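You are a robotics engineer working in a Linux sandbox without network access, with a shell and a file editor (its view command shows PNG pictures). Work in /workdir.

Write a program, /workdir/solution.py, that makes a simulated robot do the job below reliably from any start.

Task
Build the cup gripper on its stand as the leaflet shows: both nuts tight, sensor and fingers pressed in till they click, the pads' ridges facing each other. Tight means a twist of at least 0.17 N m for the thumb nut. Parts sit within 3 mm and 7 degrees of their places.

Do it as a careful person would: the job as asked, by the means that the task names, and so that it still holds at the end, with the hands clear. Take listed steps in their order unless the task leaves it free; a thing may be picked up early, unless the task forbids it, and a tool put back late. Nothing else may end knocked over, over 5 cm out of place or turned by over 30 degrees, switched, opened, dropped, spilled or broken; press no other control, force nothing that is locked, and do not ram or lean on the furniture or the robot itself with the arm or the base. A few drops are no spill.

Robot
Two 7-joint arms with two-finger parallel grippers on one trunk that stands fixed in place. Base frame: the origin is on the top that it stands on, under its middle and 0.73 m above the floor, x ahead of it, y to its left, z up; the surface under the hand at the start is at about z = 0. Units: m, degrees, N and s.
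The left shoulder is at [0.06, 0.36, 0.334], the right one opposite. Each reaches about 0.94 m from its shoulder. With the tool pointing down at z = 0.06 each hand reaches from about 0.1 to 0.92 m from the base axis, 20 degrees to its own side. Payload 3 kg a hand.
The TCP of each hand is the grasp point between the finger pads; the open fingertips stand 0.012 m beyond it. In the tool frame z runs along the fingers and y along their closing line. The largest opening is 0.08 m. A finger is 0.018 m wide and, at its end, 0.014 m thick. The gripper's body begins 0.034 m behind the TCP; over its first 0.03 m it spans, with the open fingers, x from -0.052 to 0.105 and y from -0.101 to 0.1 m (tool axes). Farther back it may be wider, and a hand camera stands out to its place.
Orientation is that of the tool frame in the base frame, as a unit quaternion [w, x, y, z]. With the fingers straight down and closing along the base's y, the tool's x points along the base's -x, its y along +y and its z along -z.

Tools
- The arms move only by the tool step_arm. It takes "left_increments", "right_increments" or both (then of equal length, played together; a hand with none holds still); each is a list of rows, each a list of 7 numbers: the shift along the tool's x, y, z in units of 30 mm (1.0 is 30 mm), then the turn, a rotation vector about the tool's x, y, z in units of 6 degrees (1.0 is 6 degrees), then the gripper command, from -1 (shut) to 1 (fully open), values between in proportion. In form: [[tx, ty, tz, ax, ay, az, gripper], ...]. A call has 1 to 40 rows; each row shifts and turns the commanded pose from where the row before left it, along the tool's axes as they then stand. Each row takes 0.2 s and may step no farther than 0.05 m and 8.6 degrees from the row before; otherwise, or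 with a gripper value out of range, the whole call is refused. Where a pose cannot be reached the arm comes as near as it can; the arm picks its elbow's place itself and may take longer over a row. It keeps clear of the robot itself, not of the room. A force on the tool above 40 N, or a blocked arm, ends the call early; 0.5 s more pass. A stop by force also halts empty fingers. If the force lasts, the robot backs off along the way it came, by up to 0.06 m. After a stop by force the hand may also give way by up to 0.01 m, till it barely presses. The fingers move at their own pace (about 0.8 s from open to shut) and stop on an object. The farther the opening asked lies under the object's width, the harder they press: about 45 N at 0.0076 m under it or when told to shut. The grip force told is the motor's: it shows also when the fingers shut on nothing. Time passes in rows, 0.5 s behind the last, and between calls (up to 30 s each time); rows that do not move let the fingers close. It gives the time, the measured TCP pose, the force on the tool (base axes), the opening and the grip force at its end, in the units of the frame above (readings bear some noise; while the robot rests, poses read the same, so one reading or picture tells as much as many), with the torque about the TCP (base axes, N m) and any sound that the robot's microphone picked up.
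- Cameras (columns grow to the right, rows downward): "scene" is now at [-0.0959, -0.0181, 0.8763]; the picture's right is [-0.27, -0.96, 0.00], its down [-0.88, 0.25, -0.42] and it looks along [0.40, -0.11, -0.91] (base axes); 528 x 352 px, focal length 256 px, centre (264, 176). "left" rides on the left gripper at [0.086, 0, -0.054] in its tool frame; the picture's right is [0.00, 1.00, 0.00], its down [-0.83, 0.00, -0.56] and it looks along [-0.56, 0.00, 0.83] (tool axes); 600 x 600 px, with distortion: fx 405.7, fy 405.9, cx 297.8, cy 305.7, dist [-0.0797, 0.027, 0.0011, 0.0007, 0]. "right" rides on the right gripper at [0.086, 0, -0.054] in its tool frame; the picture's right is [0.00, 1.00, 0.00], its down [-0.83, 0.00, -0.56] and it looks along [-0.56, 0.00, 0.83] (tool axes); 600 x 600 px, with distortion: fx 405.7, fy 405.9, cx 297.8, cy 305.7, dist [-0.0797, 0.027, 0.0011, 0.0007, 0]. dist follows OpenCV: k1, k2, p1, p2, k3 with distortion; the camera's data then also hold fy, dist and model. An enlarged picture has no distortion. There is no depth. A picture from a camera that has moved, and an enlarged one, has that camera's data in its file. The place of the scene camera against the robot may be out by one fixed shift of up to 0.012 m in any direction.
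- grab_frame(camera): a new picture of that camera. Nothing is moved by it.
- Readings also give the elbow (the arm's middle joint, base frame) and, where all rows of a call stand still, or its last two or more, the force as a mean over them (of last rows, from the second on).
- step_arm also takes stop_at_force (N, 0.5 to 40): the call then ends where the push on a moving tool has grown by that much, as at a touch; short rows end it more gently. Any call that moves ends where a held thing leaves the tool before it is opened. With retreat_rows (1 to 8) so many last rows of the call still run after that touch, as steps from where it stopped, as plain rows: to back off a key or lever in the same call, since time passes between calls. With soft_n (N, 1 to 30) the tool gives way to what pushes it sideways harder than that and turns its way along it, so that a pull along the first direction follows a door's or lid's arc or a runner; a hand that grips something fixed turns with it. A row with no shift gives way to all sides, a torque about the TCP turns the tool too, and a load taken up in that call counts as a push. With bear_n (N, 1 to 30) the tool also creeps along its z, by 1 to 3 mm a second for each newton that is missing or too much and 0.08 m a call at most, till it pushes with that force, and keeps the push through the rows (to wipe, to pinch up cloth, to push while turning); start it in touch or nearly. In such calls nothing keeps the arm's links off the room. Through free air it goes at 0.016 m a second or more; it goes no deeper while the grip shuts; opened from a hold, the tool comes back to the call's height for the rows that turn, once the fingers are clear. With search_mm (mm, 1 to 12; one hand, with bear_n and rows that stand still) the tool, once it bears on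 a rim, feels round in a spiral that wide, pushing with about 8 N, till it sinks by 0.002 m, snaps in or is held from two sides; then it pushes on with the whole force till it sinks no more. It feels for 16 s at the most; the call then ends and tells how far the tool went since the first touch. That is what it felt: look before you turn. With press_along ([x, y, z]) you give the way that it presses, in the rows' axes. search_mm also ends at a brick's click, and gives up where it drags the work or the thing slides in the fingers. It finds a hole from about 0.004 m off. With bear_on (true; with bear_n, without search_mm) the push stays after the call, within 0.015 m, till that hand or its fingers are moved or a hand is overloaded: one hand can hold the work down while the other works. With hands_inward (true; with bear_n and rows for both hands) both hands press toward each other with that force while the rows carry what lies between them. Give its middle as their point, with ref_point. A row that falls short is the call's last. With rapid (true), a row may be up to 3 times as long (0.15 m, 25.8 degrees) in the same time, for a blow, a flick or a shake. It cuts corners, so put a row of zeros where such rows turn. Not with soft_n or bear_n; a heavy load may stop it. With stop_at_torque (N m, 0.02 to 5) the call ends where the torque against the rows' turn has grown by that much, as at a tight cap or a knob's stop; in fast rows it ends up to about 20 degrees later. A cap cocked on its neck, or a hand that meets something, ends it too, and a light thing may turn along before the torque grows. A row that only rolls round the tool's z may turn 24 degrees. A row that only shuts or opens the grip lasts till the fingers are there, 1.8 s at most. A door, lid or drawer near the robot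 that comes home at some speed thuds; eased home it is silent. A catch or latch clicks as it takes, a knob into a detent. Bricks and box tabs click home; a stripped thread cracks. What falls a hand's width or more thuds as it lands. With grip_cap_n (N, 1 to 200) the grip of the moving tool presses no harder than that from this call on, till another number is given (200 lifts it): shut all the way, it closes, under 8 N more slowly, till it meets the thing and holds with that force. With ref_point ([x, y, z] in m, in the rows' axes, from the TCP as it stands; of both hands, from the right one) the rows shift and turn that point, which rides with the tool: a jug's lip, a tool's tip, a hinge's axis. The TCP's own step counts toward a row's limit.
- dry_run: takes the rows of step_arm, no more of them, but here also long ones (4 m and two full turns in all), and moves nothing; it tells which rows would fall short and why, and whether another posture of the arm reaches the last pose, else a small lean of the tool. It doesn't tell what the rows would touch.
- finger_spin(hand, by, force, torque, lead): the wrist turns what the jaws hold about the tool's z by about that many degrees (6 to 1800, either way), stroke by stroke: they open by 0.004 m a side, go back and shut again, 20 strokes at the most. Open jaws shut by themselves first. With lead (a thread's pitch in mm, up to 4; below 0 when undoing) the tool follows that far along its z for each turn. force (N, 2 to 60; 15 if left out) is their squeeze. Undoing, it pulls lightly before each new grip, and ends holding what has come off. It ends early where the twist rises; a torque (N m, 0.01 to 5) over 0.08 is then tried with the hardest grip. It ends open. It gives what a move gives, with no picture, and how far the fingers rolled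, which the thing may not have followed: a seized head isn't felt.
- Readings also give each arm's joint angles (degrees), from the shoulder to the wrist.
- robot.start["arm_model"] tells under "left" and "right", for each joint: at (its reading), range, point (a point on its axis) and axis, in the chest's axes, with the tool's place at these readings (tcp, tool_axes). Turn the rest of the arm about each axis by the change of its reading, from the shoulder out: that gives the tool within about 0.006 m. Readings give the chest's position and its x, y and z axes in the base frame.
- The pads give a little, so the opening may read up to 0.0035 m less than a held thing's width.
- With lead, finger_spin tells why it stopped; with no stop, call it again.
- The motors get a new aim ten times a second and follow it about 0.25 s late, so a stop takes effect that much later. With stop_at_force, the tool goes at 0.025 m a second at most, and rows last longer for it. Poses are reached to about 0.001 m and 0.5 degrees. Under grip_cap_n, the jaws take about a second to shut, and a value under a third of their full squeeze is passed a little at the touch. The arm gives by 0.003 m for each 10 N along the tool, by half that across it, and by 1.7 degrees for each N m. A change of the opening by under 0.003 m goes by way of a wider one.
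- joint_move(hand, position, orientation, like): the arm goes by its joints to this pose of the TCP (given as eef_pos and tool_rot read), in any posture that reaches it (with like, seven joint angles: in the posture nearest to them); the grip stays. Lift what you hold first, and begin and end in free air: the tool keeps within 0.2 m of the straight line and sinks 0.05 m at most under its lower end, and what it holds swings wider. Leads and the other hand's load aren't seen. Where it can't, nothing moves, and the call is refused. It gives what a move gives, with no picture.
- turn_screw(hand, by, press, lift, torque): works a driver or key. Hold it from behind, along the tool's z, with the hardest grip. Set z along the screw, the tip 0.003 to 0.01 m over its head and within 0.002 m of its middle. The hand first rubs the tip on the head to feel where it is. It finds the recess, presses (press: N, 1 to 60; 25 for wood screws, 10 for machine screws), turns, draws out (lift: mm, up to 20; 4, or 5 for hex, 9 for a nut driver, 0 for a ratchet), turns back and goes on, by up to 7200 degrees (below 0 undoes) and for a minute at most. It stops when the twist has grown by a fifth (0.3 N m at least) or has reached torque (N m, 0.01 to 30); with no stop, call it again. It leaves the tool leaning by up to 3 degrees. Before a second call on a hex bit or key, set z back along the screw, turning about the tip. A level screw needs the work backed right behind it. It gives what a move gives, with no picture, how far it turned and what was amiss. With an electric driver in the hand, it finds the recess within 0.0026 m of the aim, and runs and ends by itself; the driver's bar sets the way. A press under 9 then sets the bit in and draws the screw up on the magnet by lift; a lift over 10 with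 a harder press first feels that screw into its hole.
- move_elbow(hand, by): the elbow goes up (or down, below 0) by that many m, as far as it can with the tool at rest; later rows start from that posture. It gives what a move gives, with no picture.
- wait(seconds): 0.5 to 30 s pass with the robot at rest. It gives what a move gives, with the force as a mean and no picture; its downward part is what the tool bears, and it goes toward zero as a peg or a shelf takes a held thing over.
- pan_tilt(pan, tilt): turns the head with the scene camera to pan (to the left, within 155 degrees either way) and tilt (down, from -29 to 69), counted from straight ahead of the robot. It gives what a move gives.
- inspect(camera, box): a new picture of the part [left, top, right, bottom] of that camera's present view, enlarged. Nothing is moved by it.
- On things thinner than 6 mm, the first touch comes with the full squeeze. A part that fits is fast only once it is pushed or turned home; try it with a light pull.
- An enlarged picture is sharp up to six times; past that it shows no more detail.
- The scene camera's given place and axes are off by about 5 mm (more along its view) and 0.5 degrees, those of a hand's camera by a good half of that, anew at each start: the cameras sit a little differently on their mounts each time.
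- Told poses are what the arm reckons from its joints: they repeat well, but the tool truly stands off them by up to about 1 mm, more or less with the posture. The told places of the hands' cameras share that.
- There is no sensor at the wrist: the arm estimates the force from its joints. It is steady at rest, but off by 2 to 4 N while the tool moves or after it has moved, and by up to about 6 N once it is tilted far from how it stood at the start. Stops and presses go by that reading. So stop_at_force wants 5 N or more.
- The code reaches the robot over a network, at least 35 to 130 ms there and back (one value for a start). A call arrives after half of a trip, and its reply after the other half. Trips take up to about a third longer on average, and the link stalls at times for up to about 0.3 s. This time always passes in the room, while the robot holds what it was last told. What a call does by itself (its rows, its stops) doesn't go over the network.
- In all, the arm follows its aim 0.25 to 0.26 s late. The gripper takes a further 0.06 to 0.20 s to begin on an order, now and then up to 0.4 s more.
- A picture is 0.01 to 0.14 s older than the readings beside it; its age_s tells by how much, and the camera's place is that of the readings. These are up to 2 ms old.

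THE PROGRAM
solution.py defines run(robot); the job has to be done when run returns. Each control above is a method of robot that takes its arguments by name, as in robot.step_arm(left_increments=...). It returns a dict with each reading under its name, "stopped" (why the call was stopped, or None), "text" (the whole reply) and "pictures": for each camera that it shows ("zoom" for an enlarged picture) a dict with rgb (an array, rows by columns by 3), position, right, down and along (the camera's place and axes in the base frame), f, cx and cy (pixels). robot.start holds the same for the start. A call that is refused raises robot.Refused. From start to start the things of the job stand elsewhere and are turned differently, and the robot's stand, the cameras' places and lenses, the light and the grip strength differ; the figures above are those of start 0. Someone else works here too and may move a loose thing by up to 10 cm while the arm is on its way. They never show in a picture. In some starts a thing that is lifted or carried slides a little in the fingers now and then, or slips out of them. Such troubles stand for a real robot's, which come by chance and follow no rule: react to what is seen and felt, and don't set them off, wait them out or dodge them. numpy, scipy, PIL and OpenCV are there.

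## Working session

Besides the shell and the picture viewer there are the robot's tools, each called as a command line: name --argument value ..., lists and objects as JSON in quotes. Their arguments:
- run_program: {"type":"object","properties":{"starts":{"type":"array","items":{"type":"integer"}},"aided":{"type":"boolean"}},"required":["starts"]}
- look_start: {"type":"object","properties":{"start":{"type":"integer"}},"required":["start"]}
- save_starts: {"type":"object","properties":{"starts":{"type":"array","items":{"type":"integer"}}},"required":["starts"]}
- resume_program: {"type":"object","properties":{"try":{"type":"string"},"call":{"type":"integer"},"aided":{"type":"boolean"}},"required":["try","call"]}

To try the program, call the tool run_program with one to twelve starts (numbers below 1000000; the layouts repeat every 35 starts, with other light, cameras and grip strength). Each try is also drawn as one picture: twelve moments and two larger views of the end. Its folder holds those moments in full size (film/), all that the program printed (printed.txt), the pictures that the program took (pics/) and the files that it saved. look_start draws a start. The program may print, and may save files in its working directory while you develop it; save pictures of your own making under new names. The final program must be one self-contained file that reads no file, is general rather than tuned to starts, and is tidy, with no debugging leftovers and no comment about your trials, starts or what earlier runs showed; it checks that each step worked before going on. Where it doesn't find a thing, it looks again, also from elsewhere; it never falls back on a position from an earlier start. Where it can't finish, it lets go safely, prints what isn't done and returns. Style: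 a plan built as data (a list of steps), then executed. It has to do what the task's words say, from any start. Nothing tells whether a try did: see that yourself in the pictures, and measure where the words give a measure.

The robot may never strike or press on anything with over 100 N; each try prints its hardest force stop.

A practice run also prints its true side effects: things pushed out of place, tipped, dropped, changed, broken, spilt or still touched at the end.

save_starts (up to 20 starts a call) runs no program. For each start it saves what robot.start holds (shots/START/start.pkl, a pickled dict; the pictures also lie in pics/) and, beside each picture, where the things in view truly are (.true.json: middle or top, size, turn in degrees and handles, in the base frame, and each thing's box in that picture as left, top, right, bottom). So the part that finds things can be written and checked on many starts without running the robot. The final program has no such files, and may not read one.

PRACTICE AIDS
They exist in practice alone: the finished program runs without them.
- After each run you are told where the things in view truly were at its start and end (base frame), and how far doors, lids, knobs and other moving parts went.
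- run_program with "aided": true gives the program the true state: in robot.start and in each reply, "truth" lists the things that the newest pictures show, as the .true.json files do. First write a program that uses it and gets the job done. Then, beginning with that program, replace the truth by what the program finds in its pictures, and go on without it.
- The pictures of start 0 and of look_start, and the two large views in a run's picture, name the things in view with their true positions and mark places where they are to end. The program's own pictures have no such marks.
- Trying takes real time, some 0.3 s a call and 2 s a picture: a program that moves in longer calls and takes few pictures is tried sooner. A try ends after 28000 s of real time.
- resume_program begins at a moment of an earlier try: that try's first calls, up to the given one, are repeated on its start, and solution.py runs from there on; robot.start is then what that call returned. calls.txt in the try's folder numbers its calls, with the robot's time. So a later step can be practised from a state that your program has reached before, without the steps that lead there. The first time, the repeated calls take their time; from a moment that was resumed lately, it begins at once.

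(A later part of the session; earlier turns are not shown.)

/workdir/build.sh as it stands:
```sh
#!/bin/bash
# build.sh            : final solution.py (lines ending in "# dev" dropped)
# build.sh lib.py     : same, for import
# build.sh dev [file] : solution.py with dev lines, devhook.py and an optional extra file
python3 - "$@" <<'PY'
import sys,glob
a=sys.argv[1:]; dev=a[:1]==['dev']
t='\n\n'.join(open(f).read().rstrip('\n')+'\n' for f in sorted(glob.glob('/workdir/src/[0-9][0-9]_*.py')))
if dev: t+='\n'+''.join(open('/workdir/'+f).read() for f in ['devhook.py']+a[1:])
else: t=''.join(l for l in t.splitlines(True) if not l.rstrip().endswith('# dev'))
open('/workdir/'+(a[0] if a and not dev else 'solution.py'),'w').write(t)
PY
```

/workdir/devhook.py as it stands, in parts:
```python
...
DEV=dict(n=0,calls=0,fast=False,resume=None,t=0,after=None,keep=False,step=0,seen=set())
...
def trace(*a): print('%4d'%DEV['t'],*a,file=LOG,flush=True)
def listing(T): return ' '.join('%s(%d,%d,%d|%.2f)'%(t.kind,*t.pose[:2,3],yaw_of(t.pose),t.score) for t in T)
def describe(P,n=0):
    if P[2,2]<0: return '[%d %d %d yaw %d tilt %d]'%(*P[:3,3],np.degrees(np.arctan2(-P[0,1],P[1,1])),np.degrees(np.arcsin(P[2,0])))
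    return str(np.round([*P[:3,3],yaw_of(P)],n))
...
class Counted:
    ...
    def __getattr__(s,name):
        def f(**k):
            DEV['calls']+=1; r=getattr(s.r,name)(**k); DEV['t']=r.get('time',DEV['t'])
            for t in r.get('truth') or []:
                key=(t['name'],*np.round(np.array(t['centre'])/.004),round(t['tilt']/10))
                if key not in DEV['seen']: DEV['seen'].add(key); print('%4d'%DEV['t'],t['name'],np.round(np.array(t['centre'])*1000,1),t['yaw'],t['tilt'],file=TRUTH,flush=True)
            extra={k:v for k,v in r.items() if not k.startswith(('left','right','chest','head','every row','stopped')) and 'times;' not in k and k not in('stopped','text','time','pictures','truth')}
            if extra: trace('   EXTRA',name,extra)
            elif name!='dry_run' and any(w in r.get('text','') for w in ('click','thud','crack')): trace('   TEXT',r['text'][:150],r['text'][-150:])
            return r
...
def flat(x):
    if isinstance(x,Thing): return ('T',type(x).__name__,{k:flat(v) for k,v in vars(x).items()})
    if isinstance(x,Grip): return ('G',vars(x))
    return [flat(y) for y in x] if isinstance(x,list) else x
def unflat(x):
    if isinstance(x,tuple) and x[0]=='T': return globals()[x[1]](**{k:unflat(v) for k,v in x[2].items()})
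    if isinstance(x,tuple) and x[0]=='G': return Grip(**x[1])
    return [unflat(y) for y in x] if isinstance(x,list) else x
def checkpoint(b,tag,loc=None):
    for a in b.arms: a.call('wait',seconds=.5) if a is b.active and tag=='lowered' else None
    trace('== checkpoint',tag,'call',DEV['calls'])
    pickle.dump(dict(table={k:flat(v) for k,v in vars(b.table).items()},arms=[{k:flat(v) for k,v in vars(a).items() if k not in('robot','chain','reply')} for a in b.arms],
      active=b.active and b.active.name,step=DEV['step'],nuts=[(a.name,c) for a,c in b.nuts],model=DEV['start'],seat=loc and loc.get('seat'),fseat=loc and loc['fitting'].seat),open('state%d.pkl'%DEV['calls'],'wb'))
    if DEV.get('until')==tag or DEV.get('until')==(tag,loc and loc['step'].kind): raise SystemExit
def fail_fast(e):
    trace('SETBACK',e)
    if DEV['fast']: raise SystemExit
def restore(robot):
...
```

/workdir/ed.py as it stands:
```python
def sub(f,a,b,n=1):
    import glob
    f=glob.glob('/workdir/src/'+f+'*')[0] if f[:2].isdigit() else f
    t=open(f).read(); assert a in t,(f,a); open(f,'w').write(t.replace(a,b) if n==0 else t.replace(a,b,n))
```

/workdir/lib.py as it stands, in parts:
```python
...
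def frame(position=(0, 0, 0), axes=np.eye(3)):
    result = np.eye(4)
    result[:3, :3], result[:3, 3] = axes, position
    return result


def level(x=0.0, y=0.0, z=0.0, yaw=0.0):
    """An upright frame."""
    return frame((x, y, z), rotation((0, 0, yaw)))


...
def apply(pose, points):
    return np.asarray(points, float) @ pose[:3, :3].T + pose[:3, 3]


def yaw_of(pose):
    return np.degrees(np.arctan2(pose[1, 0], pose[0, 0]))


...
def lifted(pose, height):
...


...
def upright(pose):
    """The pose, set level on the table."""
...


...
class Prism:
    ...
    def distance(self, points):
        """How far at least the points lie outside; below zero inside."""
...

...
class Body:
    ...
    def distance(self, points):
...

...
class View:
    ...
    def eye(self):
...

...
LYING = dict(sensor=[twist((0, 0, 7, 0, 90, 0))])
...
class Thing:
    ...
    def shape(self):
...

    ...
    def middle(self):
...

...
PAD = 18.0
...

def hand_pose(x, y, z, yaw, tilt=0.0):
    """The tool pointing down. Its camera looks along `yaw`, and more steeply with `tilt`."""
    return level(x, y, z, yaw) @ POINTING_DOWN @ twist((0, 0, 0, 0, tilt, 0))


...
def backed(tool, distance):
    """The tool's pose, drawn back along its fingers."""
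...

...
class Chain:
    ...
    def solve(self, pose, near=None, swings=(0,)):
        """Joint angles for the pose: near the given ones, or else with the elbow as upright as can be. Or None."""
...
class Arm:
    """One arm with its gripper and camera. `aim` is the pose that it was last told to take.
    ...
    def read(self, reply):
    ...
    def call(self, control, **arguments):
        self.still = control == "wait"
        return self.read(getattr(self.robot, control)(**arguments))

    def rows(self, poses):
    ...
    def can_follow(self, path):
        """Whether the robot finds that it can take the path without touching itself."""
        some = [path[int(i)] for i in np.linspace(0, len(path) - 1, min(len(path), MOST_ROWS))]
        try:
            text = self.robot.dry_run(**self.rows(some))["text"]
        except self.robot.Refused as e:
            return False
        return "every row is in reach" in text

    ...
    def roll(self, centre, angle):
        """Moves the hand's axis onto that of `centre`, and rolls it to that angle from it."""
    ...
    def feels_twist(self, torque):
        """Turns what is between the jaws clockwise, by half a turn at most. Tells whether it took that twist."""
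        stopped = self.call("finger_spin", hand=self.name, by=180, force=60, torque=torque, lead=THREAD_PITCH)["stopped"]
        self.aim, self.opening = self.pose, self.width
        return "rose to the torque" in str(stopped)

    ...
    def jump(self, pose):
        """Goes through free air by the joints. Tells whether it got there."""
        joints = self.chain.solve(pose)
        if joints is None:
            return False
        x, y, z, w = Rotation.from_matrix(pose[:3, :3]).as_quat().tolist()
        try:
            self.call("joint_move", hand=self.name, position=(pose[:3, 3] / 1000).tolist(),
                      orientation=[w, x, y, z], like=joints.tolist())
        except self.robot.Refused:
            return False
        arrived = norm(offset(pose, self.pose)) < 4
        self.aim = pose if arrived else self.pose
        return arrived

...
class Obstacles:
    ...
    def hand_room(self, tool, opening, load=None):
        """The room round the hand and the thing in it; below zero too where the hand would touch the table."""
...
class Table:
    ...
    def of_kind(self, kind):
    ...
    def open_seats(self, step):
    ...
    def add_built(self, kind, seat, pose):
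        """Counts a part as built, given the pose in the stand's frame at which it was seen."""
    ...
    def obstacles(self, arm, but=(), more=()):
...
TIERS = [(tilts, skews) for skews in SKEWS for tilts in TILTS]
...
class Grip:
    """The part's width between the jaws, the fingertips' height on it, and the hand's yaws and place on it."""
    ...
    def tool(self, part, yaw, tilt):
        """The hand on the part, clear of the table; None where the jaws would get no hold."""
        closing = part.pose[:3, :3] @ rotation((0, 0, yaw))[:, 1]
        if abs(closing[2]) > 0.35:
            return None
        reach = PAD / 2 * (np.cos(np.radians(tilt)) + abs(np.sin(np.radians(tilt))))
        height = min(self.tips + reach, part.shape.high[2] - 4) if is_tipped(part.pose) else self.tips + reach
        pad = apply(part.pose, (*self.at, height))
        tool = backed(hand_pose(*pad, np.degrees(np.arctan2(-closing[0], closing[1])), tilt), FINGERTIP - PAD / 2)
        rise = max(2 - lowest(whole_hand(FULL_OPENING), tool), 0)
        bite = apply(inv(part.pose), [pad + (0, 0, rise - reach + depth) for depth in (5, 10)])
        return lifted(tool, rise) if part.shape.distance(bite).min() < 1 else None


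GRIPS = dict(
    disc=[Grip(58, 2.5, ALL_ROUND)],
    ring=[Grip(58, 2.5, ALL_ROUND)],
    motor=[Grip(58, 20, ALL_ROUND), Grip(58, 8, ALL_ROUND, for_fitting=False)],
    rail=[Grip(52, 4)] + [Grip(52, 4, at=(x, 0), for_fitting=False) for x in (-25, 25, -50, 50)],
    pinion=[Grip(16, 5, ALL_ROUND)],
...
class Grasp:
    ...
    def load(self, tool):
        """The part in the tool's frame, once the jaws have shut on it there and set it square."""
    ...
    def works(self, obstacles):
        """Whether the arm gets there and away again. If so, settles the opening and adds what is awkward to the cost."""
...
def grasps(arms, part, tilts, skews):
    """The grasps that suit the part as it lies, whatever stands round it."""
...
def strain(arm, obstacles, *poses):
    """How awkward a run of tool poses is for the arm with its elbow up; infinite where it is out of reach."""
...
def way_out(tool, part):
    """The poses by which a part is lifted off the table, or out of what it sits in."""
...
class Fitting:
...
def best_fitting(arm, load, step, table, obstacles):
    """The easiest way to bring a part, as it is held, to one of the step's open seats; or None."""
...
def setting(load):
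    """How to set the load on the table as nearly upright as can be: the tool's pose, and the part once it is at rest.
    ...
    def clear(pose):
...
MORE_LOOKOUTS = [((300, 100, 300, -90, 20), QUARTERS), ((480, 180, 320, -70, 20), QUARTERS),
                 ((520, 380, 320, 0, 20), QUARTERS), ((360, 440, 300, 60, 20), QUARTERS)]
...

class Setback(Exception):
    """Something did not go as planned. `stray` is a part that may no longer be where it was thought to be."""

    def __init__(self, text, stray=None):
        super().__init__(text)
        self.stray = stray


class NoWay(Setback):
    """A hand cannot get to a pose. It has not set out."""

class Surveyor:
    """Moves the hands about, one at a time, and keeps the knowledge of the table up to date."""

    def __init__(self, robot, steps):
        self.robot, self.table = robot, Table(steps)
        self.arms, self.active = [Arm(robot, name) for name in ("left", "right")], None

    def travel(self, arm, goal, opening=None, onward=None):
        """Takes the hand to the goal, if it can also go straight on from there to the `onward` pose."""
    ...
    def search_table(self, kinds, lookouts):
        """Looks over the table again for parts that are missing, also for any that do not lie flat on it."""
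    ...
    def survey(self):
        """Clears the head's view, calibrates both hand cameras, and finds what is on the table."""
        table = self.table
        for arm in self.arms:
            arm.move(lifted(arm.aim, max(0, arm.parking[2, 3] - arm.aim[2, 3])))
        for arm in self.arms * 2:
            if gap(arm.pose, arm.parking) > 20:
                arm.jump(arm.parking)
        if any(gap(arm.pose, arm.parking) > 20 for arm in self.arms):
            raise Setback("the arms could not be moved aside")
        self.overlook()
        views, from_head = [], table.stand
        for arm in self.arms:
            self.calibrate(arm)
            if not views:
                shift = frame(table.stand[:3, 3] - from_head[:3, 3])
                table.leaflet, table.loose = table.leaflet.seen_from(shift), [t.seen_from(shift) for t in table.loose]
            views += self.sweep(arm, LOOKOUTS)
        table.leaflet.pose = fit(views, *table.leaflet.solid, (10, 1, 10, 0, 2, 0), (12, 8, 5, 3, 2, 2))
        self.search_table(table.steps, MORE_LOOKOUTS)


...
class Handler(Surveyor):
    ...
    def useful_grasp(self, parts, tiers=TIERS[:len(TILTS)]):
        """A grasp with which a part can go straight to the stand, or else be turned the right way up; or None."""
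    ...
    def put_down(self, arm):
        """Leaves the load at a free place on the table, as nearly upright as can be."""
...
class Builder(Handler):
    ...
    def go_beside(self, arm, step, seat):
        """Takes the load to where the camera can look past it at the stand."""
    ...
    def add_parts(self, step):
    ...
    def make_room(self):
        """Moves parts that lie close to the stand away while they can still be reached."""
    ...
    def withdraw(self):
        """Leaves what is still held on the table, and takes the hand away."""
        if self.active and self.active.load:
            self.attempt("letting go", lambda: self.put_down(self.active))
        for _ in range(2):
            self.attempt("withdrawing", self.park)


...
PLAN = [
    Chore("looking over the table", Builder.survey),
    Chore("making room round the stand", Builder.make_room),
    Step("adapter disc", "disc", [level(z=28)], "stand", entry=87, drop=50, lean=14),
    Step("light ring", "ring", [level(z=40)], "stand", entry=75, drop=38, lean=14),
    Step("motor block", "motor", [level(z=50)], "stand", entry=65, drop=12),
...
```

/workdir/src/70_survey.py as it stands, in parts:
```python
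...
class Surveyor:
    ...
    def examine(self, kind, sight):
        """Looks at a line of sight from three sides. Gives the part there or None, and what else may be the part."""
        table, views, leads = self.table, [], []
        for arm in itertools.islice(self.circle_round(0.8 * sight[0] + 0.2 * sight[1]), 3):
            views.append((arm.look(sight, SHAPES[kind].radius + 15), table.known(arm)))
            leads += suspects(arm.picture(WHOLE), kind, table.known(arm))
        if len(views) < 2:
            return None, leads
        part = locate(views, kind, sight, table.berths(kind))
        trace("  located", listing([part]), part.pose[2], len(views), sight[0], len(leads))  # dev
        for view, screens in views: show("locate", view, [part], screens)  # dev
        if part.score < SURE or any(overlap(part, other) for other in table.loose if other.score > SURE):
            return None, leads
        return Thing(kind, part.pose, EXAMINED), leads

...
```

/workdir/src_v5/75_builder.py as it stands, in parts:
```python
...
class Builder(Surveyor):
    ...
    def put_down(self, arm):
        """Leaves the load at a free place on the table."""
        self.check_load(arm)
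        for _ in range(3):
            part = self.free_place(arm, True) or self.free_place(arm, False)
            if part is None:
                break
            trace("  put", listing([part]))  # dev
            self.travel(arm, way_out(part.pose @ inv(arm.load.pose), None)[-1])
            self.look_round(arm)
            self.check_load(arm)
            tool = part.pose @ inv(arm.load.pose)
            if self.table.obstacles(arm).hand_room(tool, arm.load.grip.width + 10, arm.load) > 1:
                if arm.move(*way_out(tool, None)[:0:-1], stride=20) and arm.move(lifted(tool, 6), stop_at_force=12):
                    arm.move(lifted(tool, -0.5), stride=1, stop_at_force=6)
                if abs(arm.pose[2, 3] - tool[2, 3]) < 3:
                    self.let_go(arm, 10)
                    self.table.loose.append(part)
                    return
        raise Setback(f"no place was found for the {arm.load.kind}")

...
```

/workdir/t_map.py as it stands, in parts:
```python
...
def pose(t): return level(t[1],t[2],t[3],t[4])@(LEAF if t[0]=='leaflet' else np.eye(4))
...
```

```bash
cd /workdir && python3 - <<'EOF'
from ed import sub
sub('40','by=180, force=60','by=50, force=60')
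sub('40','clockwise, by half a turn at most. Tells','clockwise a little. Tells')
sub('70','self.search_table(table.steps, MORE_LOOKOUTS)','self.search_table([kind for kind in table.steps if len(table.of_kind(kind)) < table.expected[kind]], MORE_LOOKOUTS)')
sub('70','len(views), sight[0], len(leads))','len(views), sight.ravel(), len(leads))')
sub('75','''        if self.active and self.active.load:
            self.attempt("letting go", lambda: self.put_down(self.active))
        for _ in range(2):
            self.attempt("withdrawing", self.park)''','''        for _ in range(3):
            if self.active and self.active.load:
                self.attempt("letting go", lambda: self.put_down(self.active))
        for _ in range(2):
            self.attempt("withdrawing", self.park)''')
# Setback classes to the arm file; refusals become setbacks
t=open('src/70_survey.py').read()
a=t.index('class Setback'); b=t.index('class Surveyor'); cls=t[a:b]
open('src/70_survey.py','w').write(t[:a]+t[b:])
sub('40','def hand_pose(',cls+'def hand_pose(')
sub('40','''        self.still = control == "wait"
        return self.read(getattr(self.robot, control)(**arguments))
''','''        try:
            reply = getattr(self.robot, control)(**arguments)
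        except self.robot.Refused as refusal:
            raise NoWay(f"the robot refused: {refusal}") from refusal
        self.still = control == "wait"
        return self.read(reply)
''')
sub('40','''        except self.robot.Refused as e:
            trace("   refused", e)  # dev
            return False''','''        except self.robot.Refused:
            trace("   refused", sys.exc_info()[1])  # dev
            return False''')
sub('40','''        except self.robot.Refused:
            return False
        arrived''','''        except NoWay:
            return False
        arrived''')
sub('40','raise NoWay(f"the robot refused','raise Setback(f"the robot refused')
sub('40','''        except NoWay:
            return False
        arrived''','''        except Setback:
            return False
        arrived''')
sub('devhook.py',"table={k:flat(v) for k,v in vars(b.table).items()}","table={k:flat(v) for k,v in vars(b.table).items() if k!='steps'}")
sub('devhook.py',"return Grip(**x[1])","return Grip(**{k:v for k,v in x[1].items() if k!='x'})")
sub('devhook.py',"and 'times;' not in k and","and 'times;' not in k and 'stops so far' not in k and")
EOF
cat > t_plan.py <<'EOF'
# offline walk through the plan on the true layouts: python3 t_plan.py 0 1 2 ...
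import sys; from off import *
LAY=pickle.load(open('v/layouts.pkl','rb')); ST=pickle.load(open('v/stands.pkl','rb'))
LAY[0].append(('pad',73,-479,0,-19,0))
for k,v in (pickle.load(open('v/more.pkl','rb')) if os.path.exists('v/more.pkl') else {}).items(): LAY[k]+=v
LEAF=frame(axes=np.roll(np.eye(3),1,axis=0))
def thing(t):
    if t[5]>45:
        f=np.array([o[1:3] for o in cur if o[0]=='finger']).mean(0)
        return Thing(t[0],level(t[1],t[2],0,np.degrees(np.arctan2(t[2]-f[1],t[1]-f[0])))@LYING['sensor'][0]@level(z=-15.5),.8)
    return Thing(t[0],level(t[1],t[2],t[3],t[4])@(LEAF if t[0]=='leaflet' else np.eye(4)),.8)
out=[]
def jumpto(arm,p): arm.aim=arm.pose=p; j=arm.chain.solve(p); arm.joints=arm.joints if j is None else j
Arm.can_follow=lambda s,path: True
def follow(s,path): jumpto(s,path[-1]); return True
Arm.follow=follow
class Sim(Builder):
    def look_round(s,arm): pass
    def check_load(s,arm,view=None): pass
    def take(s,g):
        tilt=np.degrees(np.arccos(min(1,-g.tool[2,2]))); s.last='%s(%d,%d)%s t%d s%d'%(g.part.kind,*g.part.pose[:2,3],g.arm.name[0],round(tilt),g.skew)
        if tilt>30: out.append(s.last)
        g.arm.load=g.load(g.tool); g.arm.opening=0; g.arm.width=g.grip.width; s.table.loose.remove(g.part); jumpto(g.arm,way_out(g.tool,g.part)[-1])
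    def set_down(s,arm,tool,part):
        out.append('PUT %s->(%d,%d) z%.1f'%(s.last,*part.middle[:2],part.pose[2,2])); arm.load=None; return True
    def aim_at(s,arm,step,seat): s.go_beside(arm,step,seat); return s.table.stand@seat
    def lower(s,arm,step,seat,drop):
        if step.entry==0: out.append('perched')
        jumpto(arm,backed(lifted(seat,drop)@inv(arm.load.pose),50)); return True
    def let_go(s,arm): arm.load=None
    def verify(s,arm,step,seat): s.table.add_built(step.kind,seat,seat)
    def attempt(s,name,action):
        try: action()
        except Setback as e:
            out.append('!%s: %s'%(name,e))
            if 'no way to take' in str(e) or 'no place' in str(e): raise
def checkpoint(*a): pass
for st in PLAN:
    if isinstance(st,Step): object.__setattr__(st,'fasten',None)
rb=types.SimpleNamespace(start=pickle.load(open('shots/0/start.pkl','rb')))
def setup(n):
    global cur
    cur=LAY[n]; b=Sim(rb,[s for s in PLAN if isinstance(s,Step)]); T=b.table; T.stand=upright(ST[n])
    TH=[thing(t) for t in cur]; T.leaflet=next((t for t in TH if t.kind=='leaflet'),Thing('leaflet',level(680,T.stand[1,3],0,-90)@LEAF)); T.loose=[t for t in TH if t.kind!='leaflet']
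    if not T.of_kind('holder'): f=T.of_kind('finger'); T.loose.append(Thing('holder',level(*(f[0].pose[:2,3]+f[1].pose[:2,3])/2,0,yaw_of(f[0].pose))))
    for a in b.arms: jumpto(a,a.parking)
    return b
if __name__=='__main__':
  for n in map(int,sys.argv[1:]):
    out.clear(); t0=time.time(); b=setup(n); T=b.table
    for step in PLAN[1:]:
        if isinstance(step,Step):
            while len(T.of_kind(step.kind))<len(T.open_seats(step)): b.verify(None,step,T.open_seats(step)[0])
        try: b.make_room() if 'room' in step.name else isinstance(step,Step) and b.add_parts(step)
        except Setback as e:
            out.append('FAIL '+step.name+' '+listing(T.of_kind(step.kind) if isinstance(step,Step) else []))
            for a in b.arms: a.load=None
            if isinstance(step,Step):
                T.loose=[t for t in T.loose if t.kind!=step.kind]
                for seat in T.open_seats(step): b.verify(None,step,seat)
    print(n,'%ds'%(time.time()-t0),' | '.join(out),flush=True)
EOF
./build.sh lib.py; export OMP_NUM_THREADS=1; (timeout 500 python3 t_plan.py 0 18 6 > /tmp/a.txt 2>&1 &  timeout 500 python3 t_plan.py 20 17 12 > /tmp/b.txt 2>&1; wait); cut -c1-600 /tmp/a.txt /tmp/b.txt | tail -40
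```

```text
0 67s PUT rail(371,50)l t0 s0->(230,60) z1.0 | PUT rail(230,60)l t0 s0->(230,60) z1.0 | PUT rail(230,60)l t0 s0->(230,60) z1.0 | PUT rail(230,60)l t0 s0->(230,60) z1.0 | PUT rail(230,60)l t0 s0->(230,60) z1.0 | PUT rail(230,60)l t0 s0->(230,60) z1.0 | PUT rail(230,60)l t0 s0->(230,60) z1.0 | PUT rail(230,60)l t0 s0->(230,60) z1.0 | PUT rail(230,60)l t0 s0->(230,60) z1.0 | PUT rail(230,60)l t0 s0->(230,60) z1.0 | PUT rail(230,60)l t0 s0->(230,60) z1.0 | PUT rail(230,60)l t0 s0->(230,60) z1.0 | PUT rail(230,60)l t0 s0->(230,60) z1.0 | PUT rail(230,60)l t0 s0->(230,60) z1.0 | PUT rail(230,60)l t0
18 76s PUT stop(358,152)r t0 s0->(470,270) z1.0 | PUT rail(279,308)r t12 s0->(290,270) z1.0 | PUT rail(290,270)r t0 s0->(290,270) z1.0 | PUT rail(290,270)r t0 s0->(290,270) z1.0 | PUT rail(290,270)r t0 s0->(290,270) z1.0 | PUT rail(290,270)r t0 s0->(290,270) z1.0 | PUT rail(290,270)r t0 s0->(290,270) z1.0 | PUT rail(290,270)r t0 s0->(290,270) z1.0 | PUT rail(290,270)r t0 s0->(290,270) z1.0 | PUT rail(290,270)r t0 s0->(290,270) z1.0 | PUT rail(290,270)r t0 s0->(290,270) z1.0 | PUT rail(290,270)r t0 s0->(290,270) z1.0 | PUT rail(290,270)r t0 s0->(290,270) z1.0 | PUT rail(290,270)r t0 s0->(290,27
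6 31s PUT pinion(341,151)r t0 s0->(290,240) z1.0 | PUT rail(175,139)r t0 s0->(200,180) z1.0 | stop(233,461)l t36 s0 | PUT stop(233,461)l t36 s0->(290,240) z1.0 | nut(115,-233)r t45 s0 | PUT nut(115,-233)r t45 s0->(290,-210) z1.0 | pad(175,-275)l t45 s0 | PUT pad(175,-275)l t45 s0->(290,-240) z1.0
20 22s PUT rail(170,200)r t24 s0->(200,120) z1.0 | PUT rail(200,120)r t0 s0->(200,120) z1.0 | sensor(525,-407)r t45 s0 | perched
17 111s PUT stop(423,-112)l t0 s0->(440,60) z1.0 | PUT nut(329,-245)l t0 s0->(410,150) z1.0 | PUT rail(390,327)r t0 s0->(380,330) z1.0 | PUT rail(380,330)r t0 s0->(380,330) z1.0 | PUT rail(380,330)r t0 s0->(380,330) z1.0 | PUT rail(380,330)r t0 s0->(380,330) z1.0 | PUT rail(380,330)r t0 s0->(380,330) z1.0 | PUT rail(380,330)r t0 s0->(380,330) z1.0 | PUT rail(380,330)r t0 s0->(380,330) z1.0 | PUT rail(380,330)r t0 s0->(380,330) z1.0 | PUT rail(380,330)r t0 s0->(380,330) z1.0 | PUT rail(380,330)r t0 s0->(380,330) z1.0 | PUT rail(380,330)r t0 s0->(380,330) z1.0 | PUT rail(380,330)r t0 s0->(380,33
12 119s PUT sensor(407,-112)l t0 s0->(350,60) z1.0 | PUT rail(215,253)r t24 s0->(260,180) z1.0 | PUT rail(260,180)r t0 s0->(260,210) z1.0 | PUT slide(429,-234)r t12 s0->(470,30) z1.0 | PUT nut(288,-200)l t12 s0->(440,30) z1.0
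```

```bash
cd /workdir && export OMP_NUM_THREADS=1; cat > /tmp/d.py <<'EOF'
import sys; sys.path.insert(0,'/workdir'); from t_plan import *
b=setup(0); T=b.table
for step in PLAN[2:5]: b.add_parts(step)
r=T.of_kind('rail')
g=b.useful_grasp(r); print(g and (g.arm.name,describe(g.tool),g.cost,g.grip))
for g in grasps(b.arms,r[0],(0,),(0,)):
    ob=T.obstacles(g.arm,r)
    if g.grip.for_fitting:
        print(g.arm.name,describe(g.tool),g.works(ob),g.cost)
        load=g.load(g.tool); print(load.pose); print(best_fitting(g.arm,load,T.steps['rail'],T,ob))
        for turn in (0,180):
            tool=T.stand@T.steps['rail'].seats[0]@level(yaw=turn)@inv(load.pose)
            print(describe(tool),[ob.hand_room(backed(tool,w),52+s) for w,s in((0,-1),(0,5),(15,5),(45,5))],strain(g.arm,ob,lifted(tool,75),tool))
EOF
python3 /tmp/d.py
```

```text
None
```

```bash
cd /workdir && export OMP_NUM_THREADS=1; python3 - <<'EOF'
from ed import sub
sub('60','''        bite = apply(inv(part.pose), [pad + (0, 0, rise - reach + depth) for depth in (5, 10)])
        return lifted(tool, rise) if part.shape.distance(bite).min() < 1 else None''','''        bite = [pad + (0, 0, rise - reach + depth) + way * self.width * closing for depth in (5, 10) for way in (-0.45, 0.45)]
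        return lifted(tool, rise) if part.shape.distance(apply(inv(part.pose), bite)).min() < 1 else None''')
EOF
./build.sh lib.py; (timeout 570 python3 t_plan.py $(seq 0 2 34) > /tmp/a.txt 2>&1 &  timeout 570 python3 t_plan.py $(seq 1 2 33) > /tmp/b.txt 2>&1; wait); cat /tmp/a.txt /tmp/b.txt | sort -n | cut -c1-500 | tail -40
```

```text
0 16s PUT slide(258,-245)l t12 s0->(260,30) z1.0 | sensor(239,-469)r t36 s0 | pad(73,-479)r t56 s15 | PUT pad(73,-479)r t56 s15->(260,-330) z1.0
1 12s PUT cover(456,37)l t24 s0->(290,-90) z1.0 | PUT nut(642,-170)r t22 s0->(560,-300) z1.0
2 19s PUT slide(389,-170)r t12 s0->(350,-240) z1.0
3 13s PUT cover(357,220)l t0 s0->(470,270) z1.0 | PUT rail(251,87)r t0 s0->(320,-270) z1.0
4 8s 
5 36s PUT nut(427,106)r t12 s0->(560,-150) z1.0
6 19s PUT pinion(341,151)r t0 s0->(290,240) z1.0 | stop(233,461)l t36 s0 | PUT stop(233,461)l t36 s0->(290,240) z1.0 | nut(115,-233)r t45 s0 | PUT nut(115,-233)r t45 s0->(290,-210) z1.0 | pad(175,-275)l t45 s0 | PUT pad(175,-275)l t45 s0->(290,-240) z1.0
7 12s PUT stop(420,-156)r t0 s0->(440,150) z1.0 | PUT rail(592,226)r t0 s0->(530,210) z1.0
8 15s PUT slide(118,-62)l t0 s0->(260,-240) z1.0 | PUT nut(154,-192)l t12 s0->(260,-240) z1.0
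9 45s PUT slide(334,-54)r t0 s0->(320,-180) z1.0 | PUT disc(191,258)r t22 s0->(260,270) z1.0 | PUT cover(243,151)r t0 s0->(290,240) z1.0 | PUT nut(434,-31)r t12 s0->(380,-150) z1.0 | PUT sensor(442,-231)r t0 s0->(350,-210) z0.0 | sensor(362,-218)r t45 s0 | perched
10 13s PUT slide(325,-140)l t0 s0->(320,-270) z1.0 | PUT slide(378,-352)l t12 s0->(350,-270) z1.0 | PUT stop(165,221)r t12 s0->(290,210) z1.0 | stop(169,274)l t45 s0 | PUT stop(169,274)l t45 s0->(290,240) z1.0
11 11s PUT slide(298,-136)l t0 s0->(440,150) z1.0 | PUT cover(535,31)r t0 s0->(470,120) z1.0 | pad(202,-350)r t45 s0 | PUT pad(202,-350)r t45 s0->(290,-240) z1.0
12 69s PUT sensor(407,-112)l t0 s0->(350,60) z1.0 | PUT slide(429,-234)r t12 s0->(470,30) z1.0 | PUT nut(288,-200)l t12 s0->(440,30) z1.0
13 12s PUT pad(528,-165)l t0 s0->(500,-240) z1.0 | PUT pad(408,-183)l t12 s0->(470,-240) z1.0
14 28s PUT nut(343,-33)r t0 s0->(410,-150) z1.0 | PUT rail(261,59)r t0 s0->(290,240) z1.0 | PUT cover(502,160)l t0 s0->(470,240) z1.0 | PUT pad(99,-200)l t22 s0->(290,-180) z1.0
15 22s PUT pinion(378,254)r t0 s0->(350,-120) z1.0 | PUT disc(130,219)r t22 s0->(230,-60) z1.0 | PUT slide(128,3)r t0 s0->(200,0) z1.0
16 17s PUT nut(302,-405)r t24 s0->(230,-240) z1.0
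17 44s PUT stop(423,-112)l t0 s0->(440,60) z1.0 | PUT nut(329,-245)l t0 s0->(410,150) z1.0 | PUT slide(127,-18)r t0 s0->(200,0) z1.0 | slide(142,-224)r t45 s0 | PUT slide(142,-224)r t45 s0->(200,-30) z1.0 | PUT sensor(524,-59)l t0 s0->(440,60) z1.0 | PUT cover(512,-53)l t0 s0->(320,60) z1.0
18 23s PUT stop(358,152)r t0 s0->(470,270) z1.0 | PUT sensor(470,-208)l t0 s0->(530,-270) z0.0 | sensor(514,-266)r t45 s0 | perched | PUT pad(338,-330)l t0 s0->(290,-240) z1.0
19 37s PUT sensor(332,-26)l t0 s0->(560,-180) z1.0 | PUT stop(445,25)l t0 s0->(530,180) z1.0 | PUT slide(379,-110)l t0 s0->(350,-150) z1.0 | ring(170,439)l t45 s0 | PUT ring(170,439)l t45 s0->(290,240) z1.0 | PUT cover(165,224)r t12 s0->(290,240) z1.0
20 11s PUT rail(170,200)r t12 s0->(200,120) z1.0 | sensor(525,-407)r t45 s0 | perched
21 27s PUT slide(588,-240)r t12 s0->(560,-239) z1.0 | stop(58,191)r t36 s0 | PUT stop(58,191)r t36 s0->(290,240) z1.0 | stop(632,281)l t56 s0 | PUT stop(632,281)l t56 s0->(560,330) z1.0 | PUT nut(280,-14)l t12 s0->(230,-120) z1.0
22 38s PUT ring(81,138)r t24 s0->(500,-120) z1.0 | !end stops: no way to take the part was found | FAIL end stops stop(622,262,49|0.80) | PUT nut(272,56)r t12 s0->(290,240) z1.0 | PUT pad(270,1)r t12 s0->(230,-120) z1.0
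23 27s PUT stop(479,180)l t12 s0->(350,-60) z1.0 | PUT nut(521,108)r t12 s0->(350,-60) z1.0
24 52s PUT sensor(306,68)r t0 s0->(470,-30) z1.0 | PUT stop(381,232)r t22 s0->(500,360) z1.0 | PUT ring(215,507)l t24 s0->(320,-240) z1.0 | PUT slide(194,-269)l t22 s0->(290,-240) z1.0 | PUT nut(219,272)r t12 s0->(260,330) z1.0
25 13s PUT stop(523,168)r t0 s0->(500,180) z1.0 | nut(60,-186)r t36 s0 | PUT nut(60,-186)r t36 s0->(290,-240) z1.0
26 27s PUT slide(394,-114)l t0 s0->(470,120) z1.0 | PUT slide(198,-66)r t0 s0->(320,210) z1.0 | stop(105,236)l t50 s0 | PUT stop(105,236)l t50 s0->(290,240) z1.0 | cover(45,97)r t45 s30 | PUT cover(45,97)r t45 s30->(290,210) z1.0 | pad(199,-350)r t45 s0 | PUT pad(199,-350)r t45 s0->(230,-240) z1.0
27 8s PUT stop(527,280)l t12 s0->(470,330) z1.0 | PUT cover(486,159)l t12 s0->(290,-60) z1.0
28 30s PUT sensor(349,74)l t0 s0->(530,60) z1.0
29 34s PUT nut(314,-143)l t0 s0->(320,-240) z1.0 | ring(145,244)l t45 s0 | PUT ring(145,244)l t45 s0->(200,210) z1.0 | PUT slide(438,-412)r t0 s0->(530,-300) z1.0 | PUT slide(299,42)r t24 s0->(290,150) z1.0 | PUT pad(282,-34)l t12 s0->(290,150) z1.0
30 10s PUT ring(266,509)l t24 s0->(350,270) z1.0 | PUT cover(620,355)l t0 s0->(440,240) z1.0
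31 11s PUT disc(117,227)r t22 s0->(290,-60) z1.0
32 13s ring(207,370)l t45 s0 | PUT ring(207,370)l t45 s0->(260,150) z1.0
33 21s PUT nut(360,51)l t0 s0->(500,0) z1.0 | slide(556,-73)l t36 s0 | PUT slide(556,-73)l t36 s0->(260,-180) z1.0
34 53s PUT stop(347,167)l t0 s0->(410,240) z1.0 | PUT stop(294,107)l t24 s0->(500,210) z1.0 | PUT ring(298,444)l t24 s0->(350,360) z1.0 | PUT rail(454,44)r t0 s0->(200,180) z1.0
```

```bash
cd /workdir && export OMP_NUM_THREADS=1; cat > /tmp/d.py <<'EOF'
import sys; sys.path.insert(0,'/workdir'); from t_plan import *
for n in (22,21,1):
  b=setup(n); T=b.table
  print(n,listing([T.leaflet]),[listing([t]) for t in T.loose if t.pose[0,3]>520])
  lo=T.leaflet.cloud; lo=lo[lo[:,2]<3]; print(lo[:,0].min(),lo[:,1].min(),lo[:,1].max())
  s=max([t for t in T.loose if t.kind in GRIPS],key=lambda t:t.pose[0,3])
  print('dist to leaflet',norm(T.leaflet.cloud-s.middle,axis=1).min())
  best=[]
  for tier in TIERS:
    for g in grasps(b.arms,s,*tier):
        ob=T.obstacles(g.arm,[t for t in T.loose if t.kind in ('disc','ring','motor','rail','pinion','slide') or t is s])
        w=(g.grip.width+PAD*abs(np.sin(np.radians(g.skew))))/np.cos(np.radians(g.skew))
        room=min(ob.hand_room(backed(g.tool,way),w+5) for way in (0,20,45,70))
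        if room>-6: best.append((round(room,1),g.arm.name,describe(g.tool),g.skew,g.grip.width,round(strain(g.arm,ob,g.tool,way_out(g.tool,s)[-1])) if strain(g.arm,ob,g.tool,way_out(g.tool,s)[-1])<np.inf else 'inf',g.works(ob),setting(g.load(g.tool)) is not None))
  for x in sorted(best,key=lambda x:-x[0])[:14]: print('  ',x)
EOF
python3 /tmp/d.py
```

```text
22 leaflet(680,52,0|0.00) ['stop(622,262,49|0.80)']
584.0 -157.62046266697953 262.3795373330205
dist to leaflet 11.18678008129043
21 leaflet(692,35,1|0.80) ['ring(599,349,-94|0.80)', 'slide(588,-240,-15|0.80)', 'stop(632,281,-160|0.80)', 'notebook(660,520,-78|0.80)']
592.3496159131569 -176.64344700082137 246.64344700082137
dist to leaflet 38.78644405894531
   (np.float64(6.4), 'left', '[631 283 28 yaw 110 tilt 56]', 0, 12, 9, True, True)
   (np.float64(5.8), 'left', '[631 283 28 yaw 95 tilt 55]', -15, 12, 5, True, True)
   (np.float64(4.8), 'left', '[630 283 28 yaw 124 tilt 56]', 15, 12, 'inf', np.False_, True)
   (np.float64(4.8), 'right', '[630 283 28 yaw 124 tilt 56]', 15, 12, 'inf', np.False_, True)
   (np.float64(3.0), 'left', '[632 283 28 yaw 79 tilt 55]', -30, 12, 3, True, True)
   (np.float64(1.7), 'left', '[631 282 28 yaw 50 tilt 56]', 30, 20, 2, True, True)
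   (np.float64(1.7), 'right', '[631 282 28 yaw 50 tilt 56]', 30, 20, 'inf', np.False_, True)
   (np.float64(1.2), 'left', '[630 282 28 yaw 140 tilt 56]', 30, 12, 'inf', np.False_, True)
   (np.float64(1.2), 'right', '[630 282 28 yaw 140 tilt 56]', 30, 12, 'inf', np.False_, True)
   (np.float64(1.1), 'left', '[633 282 28 yaw 50 tilt 56]', 30, 20, 2, True, True)
   (np.float64(-0.2), 'left', '[635 283 28 yaw 50 tilt 56]', 30, 20, 2, False, True)
   (np.float64(-0.3), 'left', '[631 281 19 yaw -54 tilt -22]', 15, 12, 10, False, True)
   (np.float64(-0.3), 'right', '[631 281 19 yaw -54 tilt -22]', 15, 12, 'inf', False, True)
   (np.float64(-1.6), 'left', '[631 281 19 yaw -40 tilt -22]', 30, 12, 'inf', False, True)
1 leaflet(662,90,7|0.80) ['pinion(524,410,-80|0.80)', 'nut(642,-170,179|0.80)']
541.1230073273521 -130.13414881157178 310.1341488115718
dist to leaflet 45.74285893147355
   (np.float64(2.3), 'left', '[642 -171 19 yaw 104 tilt -22]', 0, 22, 'inf', np.False_, True)
   (np.float64(2.3), 'right', '[642 -171 19 yaw 104 tilt -22]', 0, 22, 3, True, True)
   (np.float64(1.6), 'left', '[641 -170 19 yaw 58 tilt -22]', 0, 22, 'inf', np.False_, True)
   (np.float64(1.6), 'right', '[641 -170 19 yaw 58 tilt -22]', 0, 22, 9, True, True)
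   (np.float64(1.4), 'left', '[641 -172 22 yaw -91 tilt 49]', 0, 22, 'inf', np.False_, True)
   (np.float64(1.4), 'right', '[641 -172 22 yaw -91 tilt 49]', 0, 22, 7, True, True)
   (np.float64(1.2), 'left', '[641 -171 19 yaw 89 tilt -21]', 0, 22, 'inf', np.False_, True)
   (np.float64(1.2), 'right', '[641 -171 19 yaw 89 tilt -21]', 0, 22, 4, True, True)
   (np.float64(0.8), 'left', '[642 -172 22 yaw -75 tilt 49]', 0, 22, 'inf', np.False_, True)
   (np.float64(0.8), 'right', '[642 -172 22 yaw -75 tilt 49]', 0, 22, 4, True, True)
   (np.float64(0.4), 'left', '[640 -171 19 yaw -136 tilt 44]', 0, 22, 'inf', np.False_, True)
   (np.float64(0.4), 'right', '[640 -171 19 yaw -136 tilt 44]', 0, 22, 'inf', np.False_, True)
   (np.float64(0.4), 'left', '[640 -171 22 yaw -136 tilt 49]', 0, 22, 'inf', np.False_, True)
   (np.float64(0.4), 'right', '[640 -171 22 yaw -136 tilt 49]', 0, 22, 'inf', np.False_, True)
```

look_start --start 22

```text
time: 0.0
left_eef_pos: [0.5489, 0.1605, 0.353]
left_tool_rot: [0.0, 0.0, 1.0, 0.0]
left_contact_force: [0.0, 0.0, 0.0]
left_ft_torque: [0.0, 0.0, 0.0]
left_width: 0.0799
left_gripper_force: 0.1
left_joint angles: [17.3, -4.2, 4.8, 120.3, 0.4, 63.9, 22.0]
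left_elbow: [0.1139, 0.336, 0.655]
right_eef_pos: [0.4662, -0.256, 0.3935]
right_tool_rot: [0.001, 0.0, 1.0, 0.0]
right_contact_force: [0.0, 0.0, 0.0]
right_ft_torque: [0.0, 0.0, 0.0]
right_width: 0.0799
right_gripper_force: 0.0
right_joint angles: [5.5, -25.2, 7.7, 135.0, 3.5, 69.8, 11.4]
right_elbow: [-0.001, -0.3549, 0.6549]
chest position: [-0.0001, -0.0001, 0.3339]
chest axes: [[1.0, 0.0004, 0.0], [-0.0004, 1.0, 0.0], [0.0, 0.0, 1.0]]
head pan, tilt: [9.0, 63.9]
pictures: runs/028_start22/pics/000_scene.png, runs/028_start22/pics/000_right.png, runs/028_start22/pics/000_left.png
```

View /workdir/runs/028_start22/pics/000_scene.png

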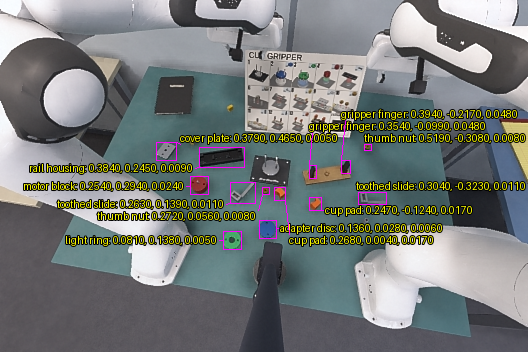

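```bash
cd /workdir && cp -r src src_v6 && python3 - <<'EOF'
from ed import sub
sub('devhook.py',"""    if DEV['fast']: raise SystemExit""","""    DEV['setbacks']=DEV.get('setbacks',0)+1
    if DEV['fast'] or DEV['setbacks']>DEV.get('most',9): raise SystemExit""")
EOF
echo "DEV.update(fast=False,keep=False)" > x.py && ./build.sh dev x.py && python3 -c "
import ast;ast.parse(open('solution.py').read())"
```

```text
(no output)
```

run_program --starts '[57,68,55,52]' --aided true

```text
start 57: the program ran to its end; ended at 2516 s after 1707 calls; force stops 2, the hardest at 46 N; side effects: none; picture: runs/029_start57/film.png
truly, at the start (base frame, m): adapter disc middle [0.136, 0.028, 0.006], turned -165.0 degrees; light ring middle [0.081, 0.138, 0.005], turned 95.0 degrees; motor block middle [0.254, 0.294, 0.024], turned -91.0 degrees; rail housing middle [0.384, 0.245, 0.009], turned -71.0 degrees; cover plate middle [0.379, 0.465, 0.005], turned 163.0 degrees; pinion middle [0.478, 0.256, 0.005], turned -163.0 degrees; toothed slide middle [0.263, 0.139, 0.011], turned 151.0 degrees; cup pad middle [0.247, -0.124, 0.017], turned -128.0 degrees; toothed slide middle [0.304, -0.323, 0.011], turned 99.0 degrees; end stop middle [0.622, 0.261, 0.011], turned 49.0 degrees; cup pad middle [0.268, 0.004, 0.017], turned -39.0 degrees; thumb nut middle [0.519, -0.308, 0.008], turned 21.0 degrees; gripper finger middle [0.354, -0.099, 0.048], turned -71.0 degrees; gripper finger middle [0.394, -0.217, 0.048], turned -71.0 degrees; leaflet middle [0.636, -0.023, 0.133], turned -85.0 degrees; parts holder middle [0.374, -0.158, 0.012], turned -71.0 degrees
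truly, at the end (base frame, m): motor block middle [0.36, 0.05, 0.074], turned -90.0 degrees; rail housing middle [0.36, 0.049, 0.089], turned -90.0 degrees; cover plate middle [0.36, 0.05, 0.103], turned 89.0 degrees; pinion middle [0.36, 0.05, 0.093], turned -155.0 degrees; toothed slide middle [0.361, 0.034, 0.099], turned -90.0 degrees; cup pad middle [0.361, 0.003, 0.155], turned -90.0 degrees; toothed slide middle [0.361, 0.064, 0.099], turned 90.0 degrees; end stop middle [0.361, 0.122, 0.099], turned 90.0 degrees; cup pad middle [0.362, 0.095, 0.155], turned 91.0 degrees; thumb nut middle [0.36, 0.03, 0.116], turned -89.0 degrees; gripper finger middle [0.361, 0.0, 0.132], turned 90.0 degrees; thumb nut middle [0.36, 0.07, 0.116], turned 19.0 degrees; gripper finger middle [0.361, 0.098, 0.132], turned -90.0 degrees; cup sensor middle [0.36, 0.05, 0.117], turned 84.0 degrees
adapter disc: the disc did not come up
thumb nuts: the right hand was stopped on its way
fingers: the finger is no longer where it was
fingers: the finger is not as it seemed
fingers: no way to take the part was found
fingers: the right hand was stopped on its way
fingers: the left hand was stopped on its way
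The cup gripper is built.

start 68: the program ran to its end; ended at 1291 s after 1004 calls; force stops 0; side effects: none; picture: runs/029_start68/film.png
truly, at the start (base frame, m): adapter disc middle [0.222, 0.148, 0.006], turned 96.0 degrees; light ring middle [0.335, 0.487, 0.005], turned 65.0 degrees; motor block middle [0.217, 0.366, 0.024], turned -10.0 degrees; rail housing middle [0.347, 0.325, 0.009], turned 110.0 degrees; cover plate middle [0.453, 0.369, 0.005], turned 87.0 degrees; pinion middle [0.52, 0.483, 0.005], turned 36.0 degrees; toothed slide middle [0.255, -0.261, 0.011], turned -16.0 degrees; end stop middle [0.468, 0.247, 0.011], turned -57.0 degrees; cup pad middle [0.535, -0.185, 0.017], turned 104.0 degrees; toothed slide middle [0.583, -0.095, 0.011], turned 141.0 degrees; end stop middle [0.46, 0.437, 0.011], turned 129.0 degrees; cup pad middle [0.32, -0.04, 0.017], turned -34.0 degrees; thumb nut middle [0.51, 0.108, 0.008], turned -26.0 degrees; gripper finger middle [0.403, -0.057, 0.048], turned -84.0 degrees; gripper finger middle [0.417, -0.18, 0.048], turned -84.0 degrees; parts holder middle [0.41, -0.119, 0.012], turned -84.0 degrees
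truly, at the end (base frame, m): motor block middle [0.36, 0.15, 0.074], turned -90.0 degrees; rail housing middle [0.36, 0.15, 0.089], turned 90.0 degrees; cover plate middle [0.36, 0.151, 0.103], turned 90.0 degrees; pinion middle [0.36, 0.15, 0.093], turned -146.0 degrees; toothed slide middle [0.36, 0.136, 0.099], turned -89.0 degrees; end stop middle [0.36, 0.221, 0.099], turned -90.0 degrees; cup pad middle [0.361, 0.193, 0.155], turned 90.0 degrees; toothed slide middle [0.361, 0.162, 0.099], turned 90.0 degrees; end stop middle [0.36, 0.077, 0.099], turned 90.0 degrees; cup pad middle [0.361, 0.104, 0.155], turned -89.0 degrees; thumb nut middle [0.36, 0.17, 0.116], turned 34.0 degrees; gripper finger middle [0.361, 0.196, 0.132], turned -90.0 degrees; thumb nut middle [0.36, 0.13, 0.116], turned 131.0 degrees; gripper finger middle [0.361, 0.102, 0.132], turned -89.0 degrees; cup sensor middle [0.36, 0.151, 0.117], turned -45.0 degrees
light ring: the ring is not between the fingers
The cup gripper is built.

start 55: the program ran to its end; ended at 1357 s after 1060 calls; force stops 0; side effects: none; picture: runs/029_start55/film.png
truly, at the start (base frame, m): adapter disc middle [0.394, -0.179, 0.006], turned 110.0 degrees; light ring middle [0.251, -0.004, 0.005], turned 124.0 degrees; motor block middle [0.36, 0.054, 0.024], turned -148.0 degrees; rail housing middle [0.17, 0.2, 0.009], turned -157.0 degrees; cover plate middle [0.364, 0.151, 0.005], turned -168.0 degrees; pinion middle [0.481, 0.304, 0.005], turned 13.0 degrees; toothed slide middle [0.126, -0.183, 0.011], turned -141.0 degrees; end stop middle [0.505, 0.168, 0.011], turned 1.0 degrees; toothed slide middle [0.468, -0.023, 0.011], turned -58.0 degrees; end stop middle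 [0.366, 0.244, 0.011], turned -179.0 degrees; cup pad middle [0.259, -0.297, 0.017], turned 168.0 degrees; thumb nut middle [0.543, -0.028, 0.008], turned -77.0 degrees; gripper finger middle [0.513, -0.315, 0.048], turned -108.0 degrees; thumb nut middle [0.256, -0.078, 0.008], turned 49.0 degrees; gripper finger middle [0.475, -0.433, 0.048], turned -108.0 degrees; cup sensor middle [0.536, -0.419, 0.007], turned -106.0 degrees
truly, at the end (base frame, m): motor block middle [0.36, -0.05, 0.074], turned -90.0 degrees; rail housing middle [0.361, -0.05, 0.089], turned -90.0 degrees; cover plate middle [0.36, -0.049, 0.103], turned -90.0 degrees; pinion middle [0.36, -0.05, 0.093], turned 16.0 degrees; toothed slide middle [0.362, -0.066, 0.099], turned -90.0 degrees; end stop middle [0.361, -0.123, 0.099], turned -90.0 degrees; cup pad middle [0.362, -0.003, 0.155], turned 90.0 degrees; toothed slide middle [0.361, -0.034, 0.099], turned 90.0 degrees; end stop middle [0.36, 0.022, 0.099], turned -89.0 degrees; cup pad middle [0.362, -0.097, 0.155], turned -89.0 degrees; thumb nut middle [0.36, -0.07, 0.116], turned -18.0 degrees; gripper finger middle [0.361, 0.0, 0.132], turned 90.0 degrees; thumb nut middle [0.36, -0.03, 0.116], turned 118.0 degrees; gripper finger middle [0.362, -0.1, 0.132], turned -89.0 degrees; cup sensor middle [0.36, -0.049, 0.117], turned -42.0 degrees
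adapter disc: the disc did not come up
adapter disc: the disc is not between the fingers
fingers: the finger is not as it seemed
The cup gripper is built.

start 52: the program ran to its end; ended at 1606 s after 1225 calls; force stops 0; side effects: none; picture: runs/029_start52/film.png
truly, at the start (base frame, m): adapter disc middle [0.237, 0.307, 0.006], turned -167.0 degrees; light ring middle [0.266, 0.199, 0.005], turned -95.0 degrees; motor block middle [0.304, 0.016, 0.024], turned 140.0 degrees; rail housing middle [0.39, 0.327, 0.009], turned -147.0 degrees; cover plate middle [0.512, -0.053, 0.005], turned -112.0 degrees; toothed slide middle [0.132, 0.015, 0.011], turned -97.0 degrees; end stop middle [0.423, -0.112, 0.011], turned -4.0 degrees; cup pad middle [0.255, -0.315, 0.017], turned 160.0 degrees; toothed slide middle [0.131, -0.193, 0.011], turned -70.0 degrees; cup pad middle [0.55, -0.507, 0.017], turned 149.0 degrees; thumb nut middle [0.329, -0.245, 0.008], turned -155.0 degrees; gripper finger middle [0.483, -0.322, 0.048], turned -118.0 degrees; thumb nut middle [0.314, -0.388, 0.008], turned 14.0 degrees; gripper finger middle [0.424, -0.431, 0.048], turned -118.0 degrees; cup sensor middle [0.524, -0.059, 0.026], turned -91.0 degrees; leaflet middle [0.676, -0.098, 0.133], turned -89.0 degrees
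truly, at the end (base frame, m): motor block middle [0.36, -0.15, 0.074], turned 90.0 degrees; rail housing middle [0.36, -0.151, 0.089], turned -90.0 degrees; cover plate middle [0.36, -0.15, 0.103], turned -90.0 degrees; toothed slide middle [0.36, -0.136, 0.099], turned 90.0 degrees; cup pad middle [0.361, -0.197, 0.155], turned -90.0 degrees; toothed slide middle [0.36, -0.166, 0.099], turned -89.0 degrees; cup pad middle [0.36, -0.105, 0.155], turned 90.0 degrees; thumb nut middle [0.36, -0.13, 0.116], turned -56.0 degrees; thumb nut middle [0.36, -0.17, 0.116], turned -36.0 degrees; gripper finger middle [0.361, -0.2, 0.132], turned -90.0 degrees; cup sensor middle [0.36, -0.15, 0.117], turned -91.0 degrees
toothed slides: the left hand was stopped on its way
toothed slides: the left hand was stopped on its way
The cup gripper is built.
```

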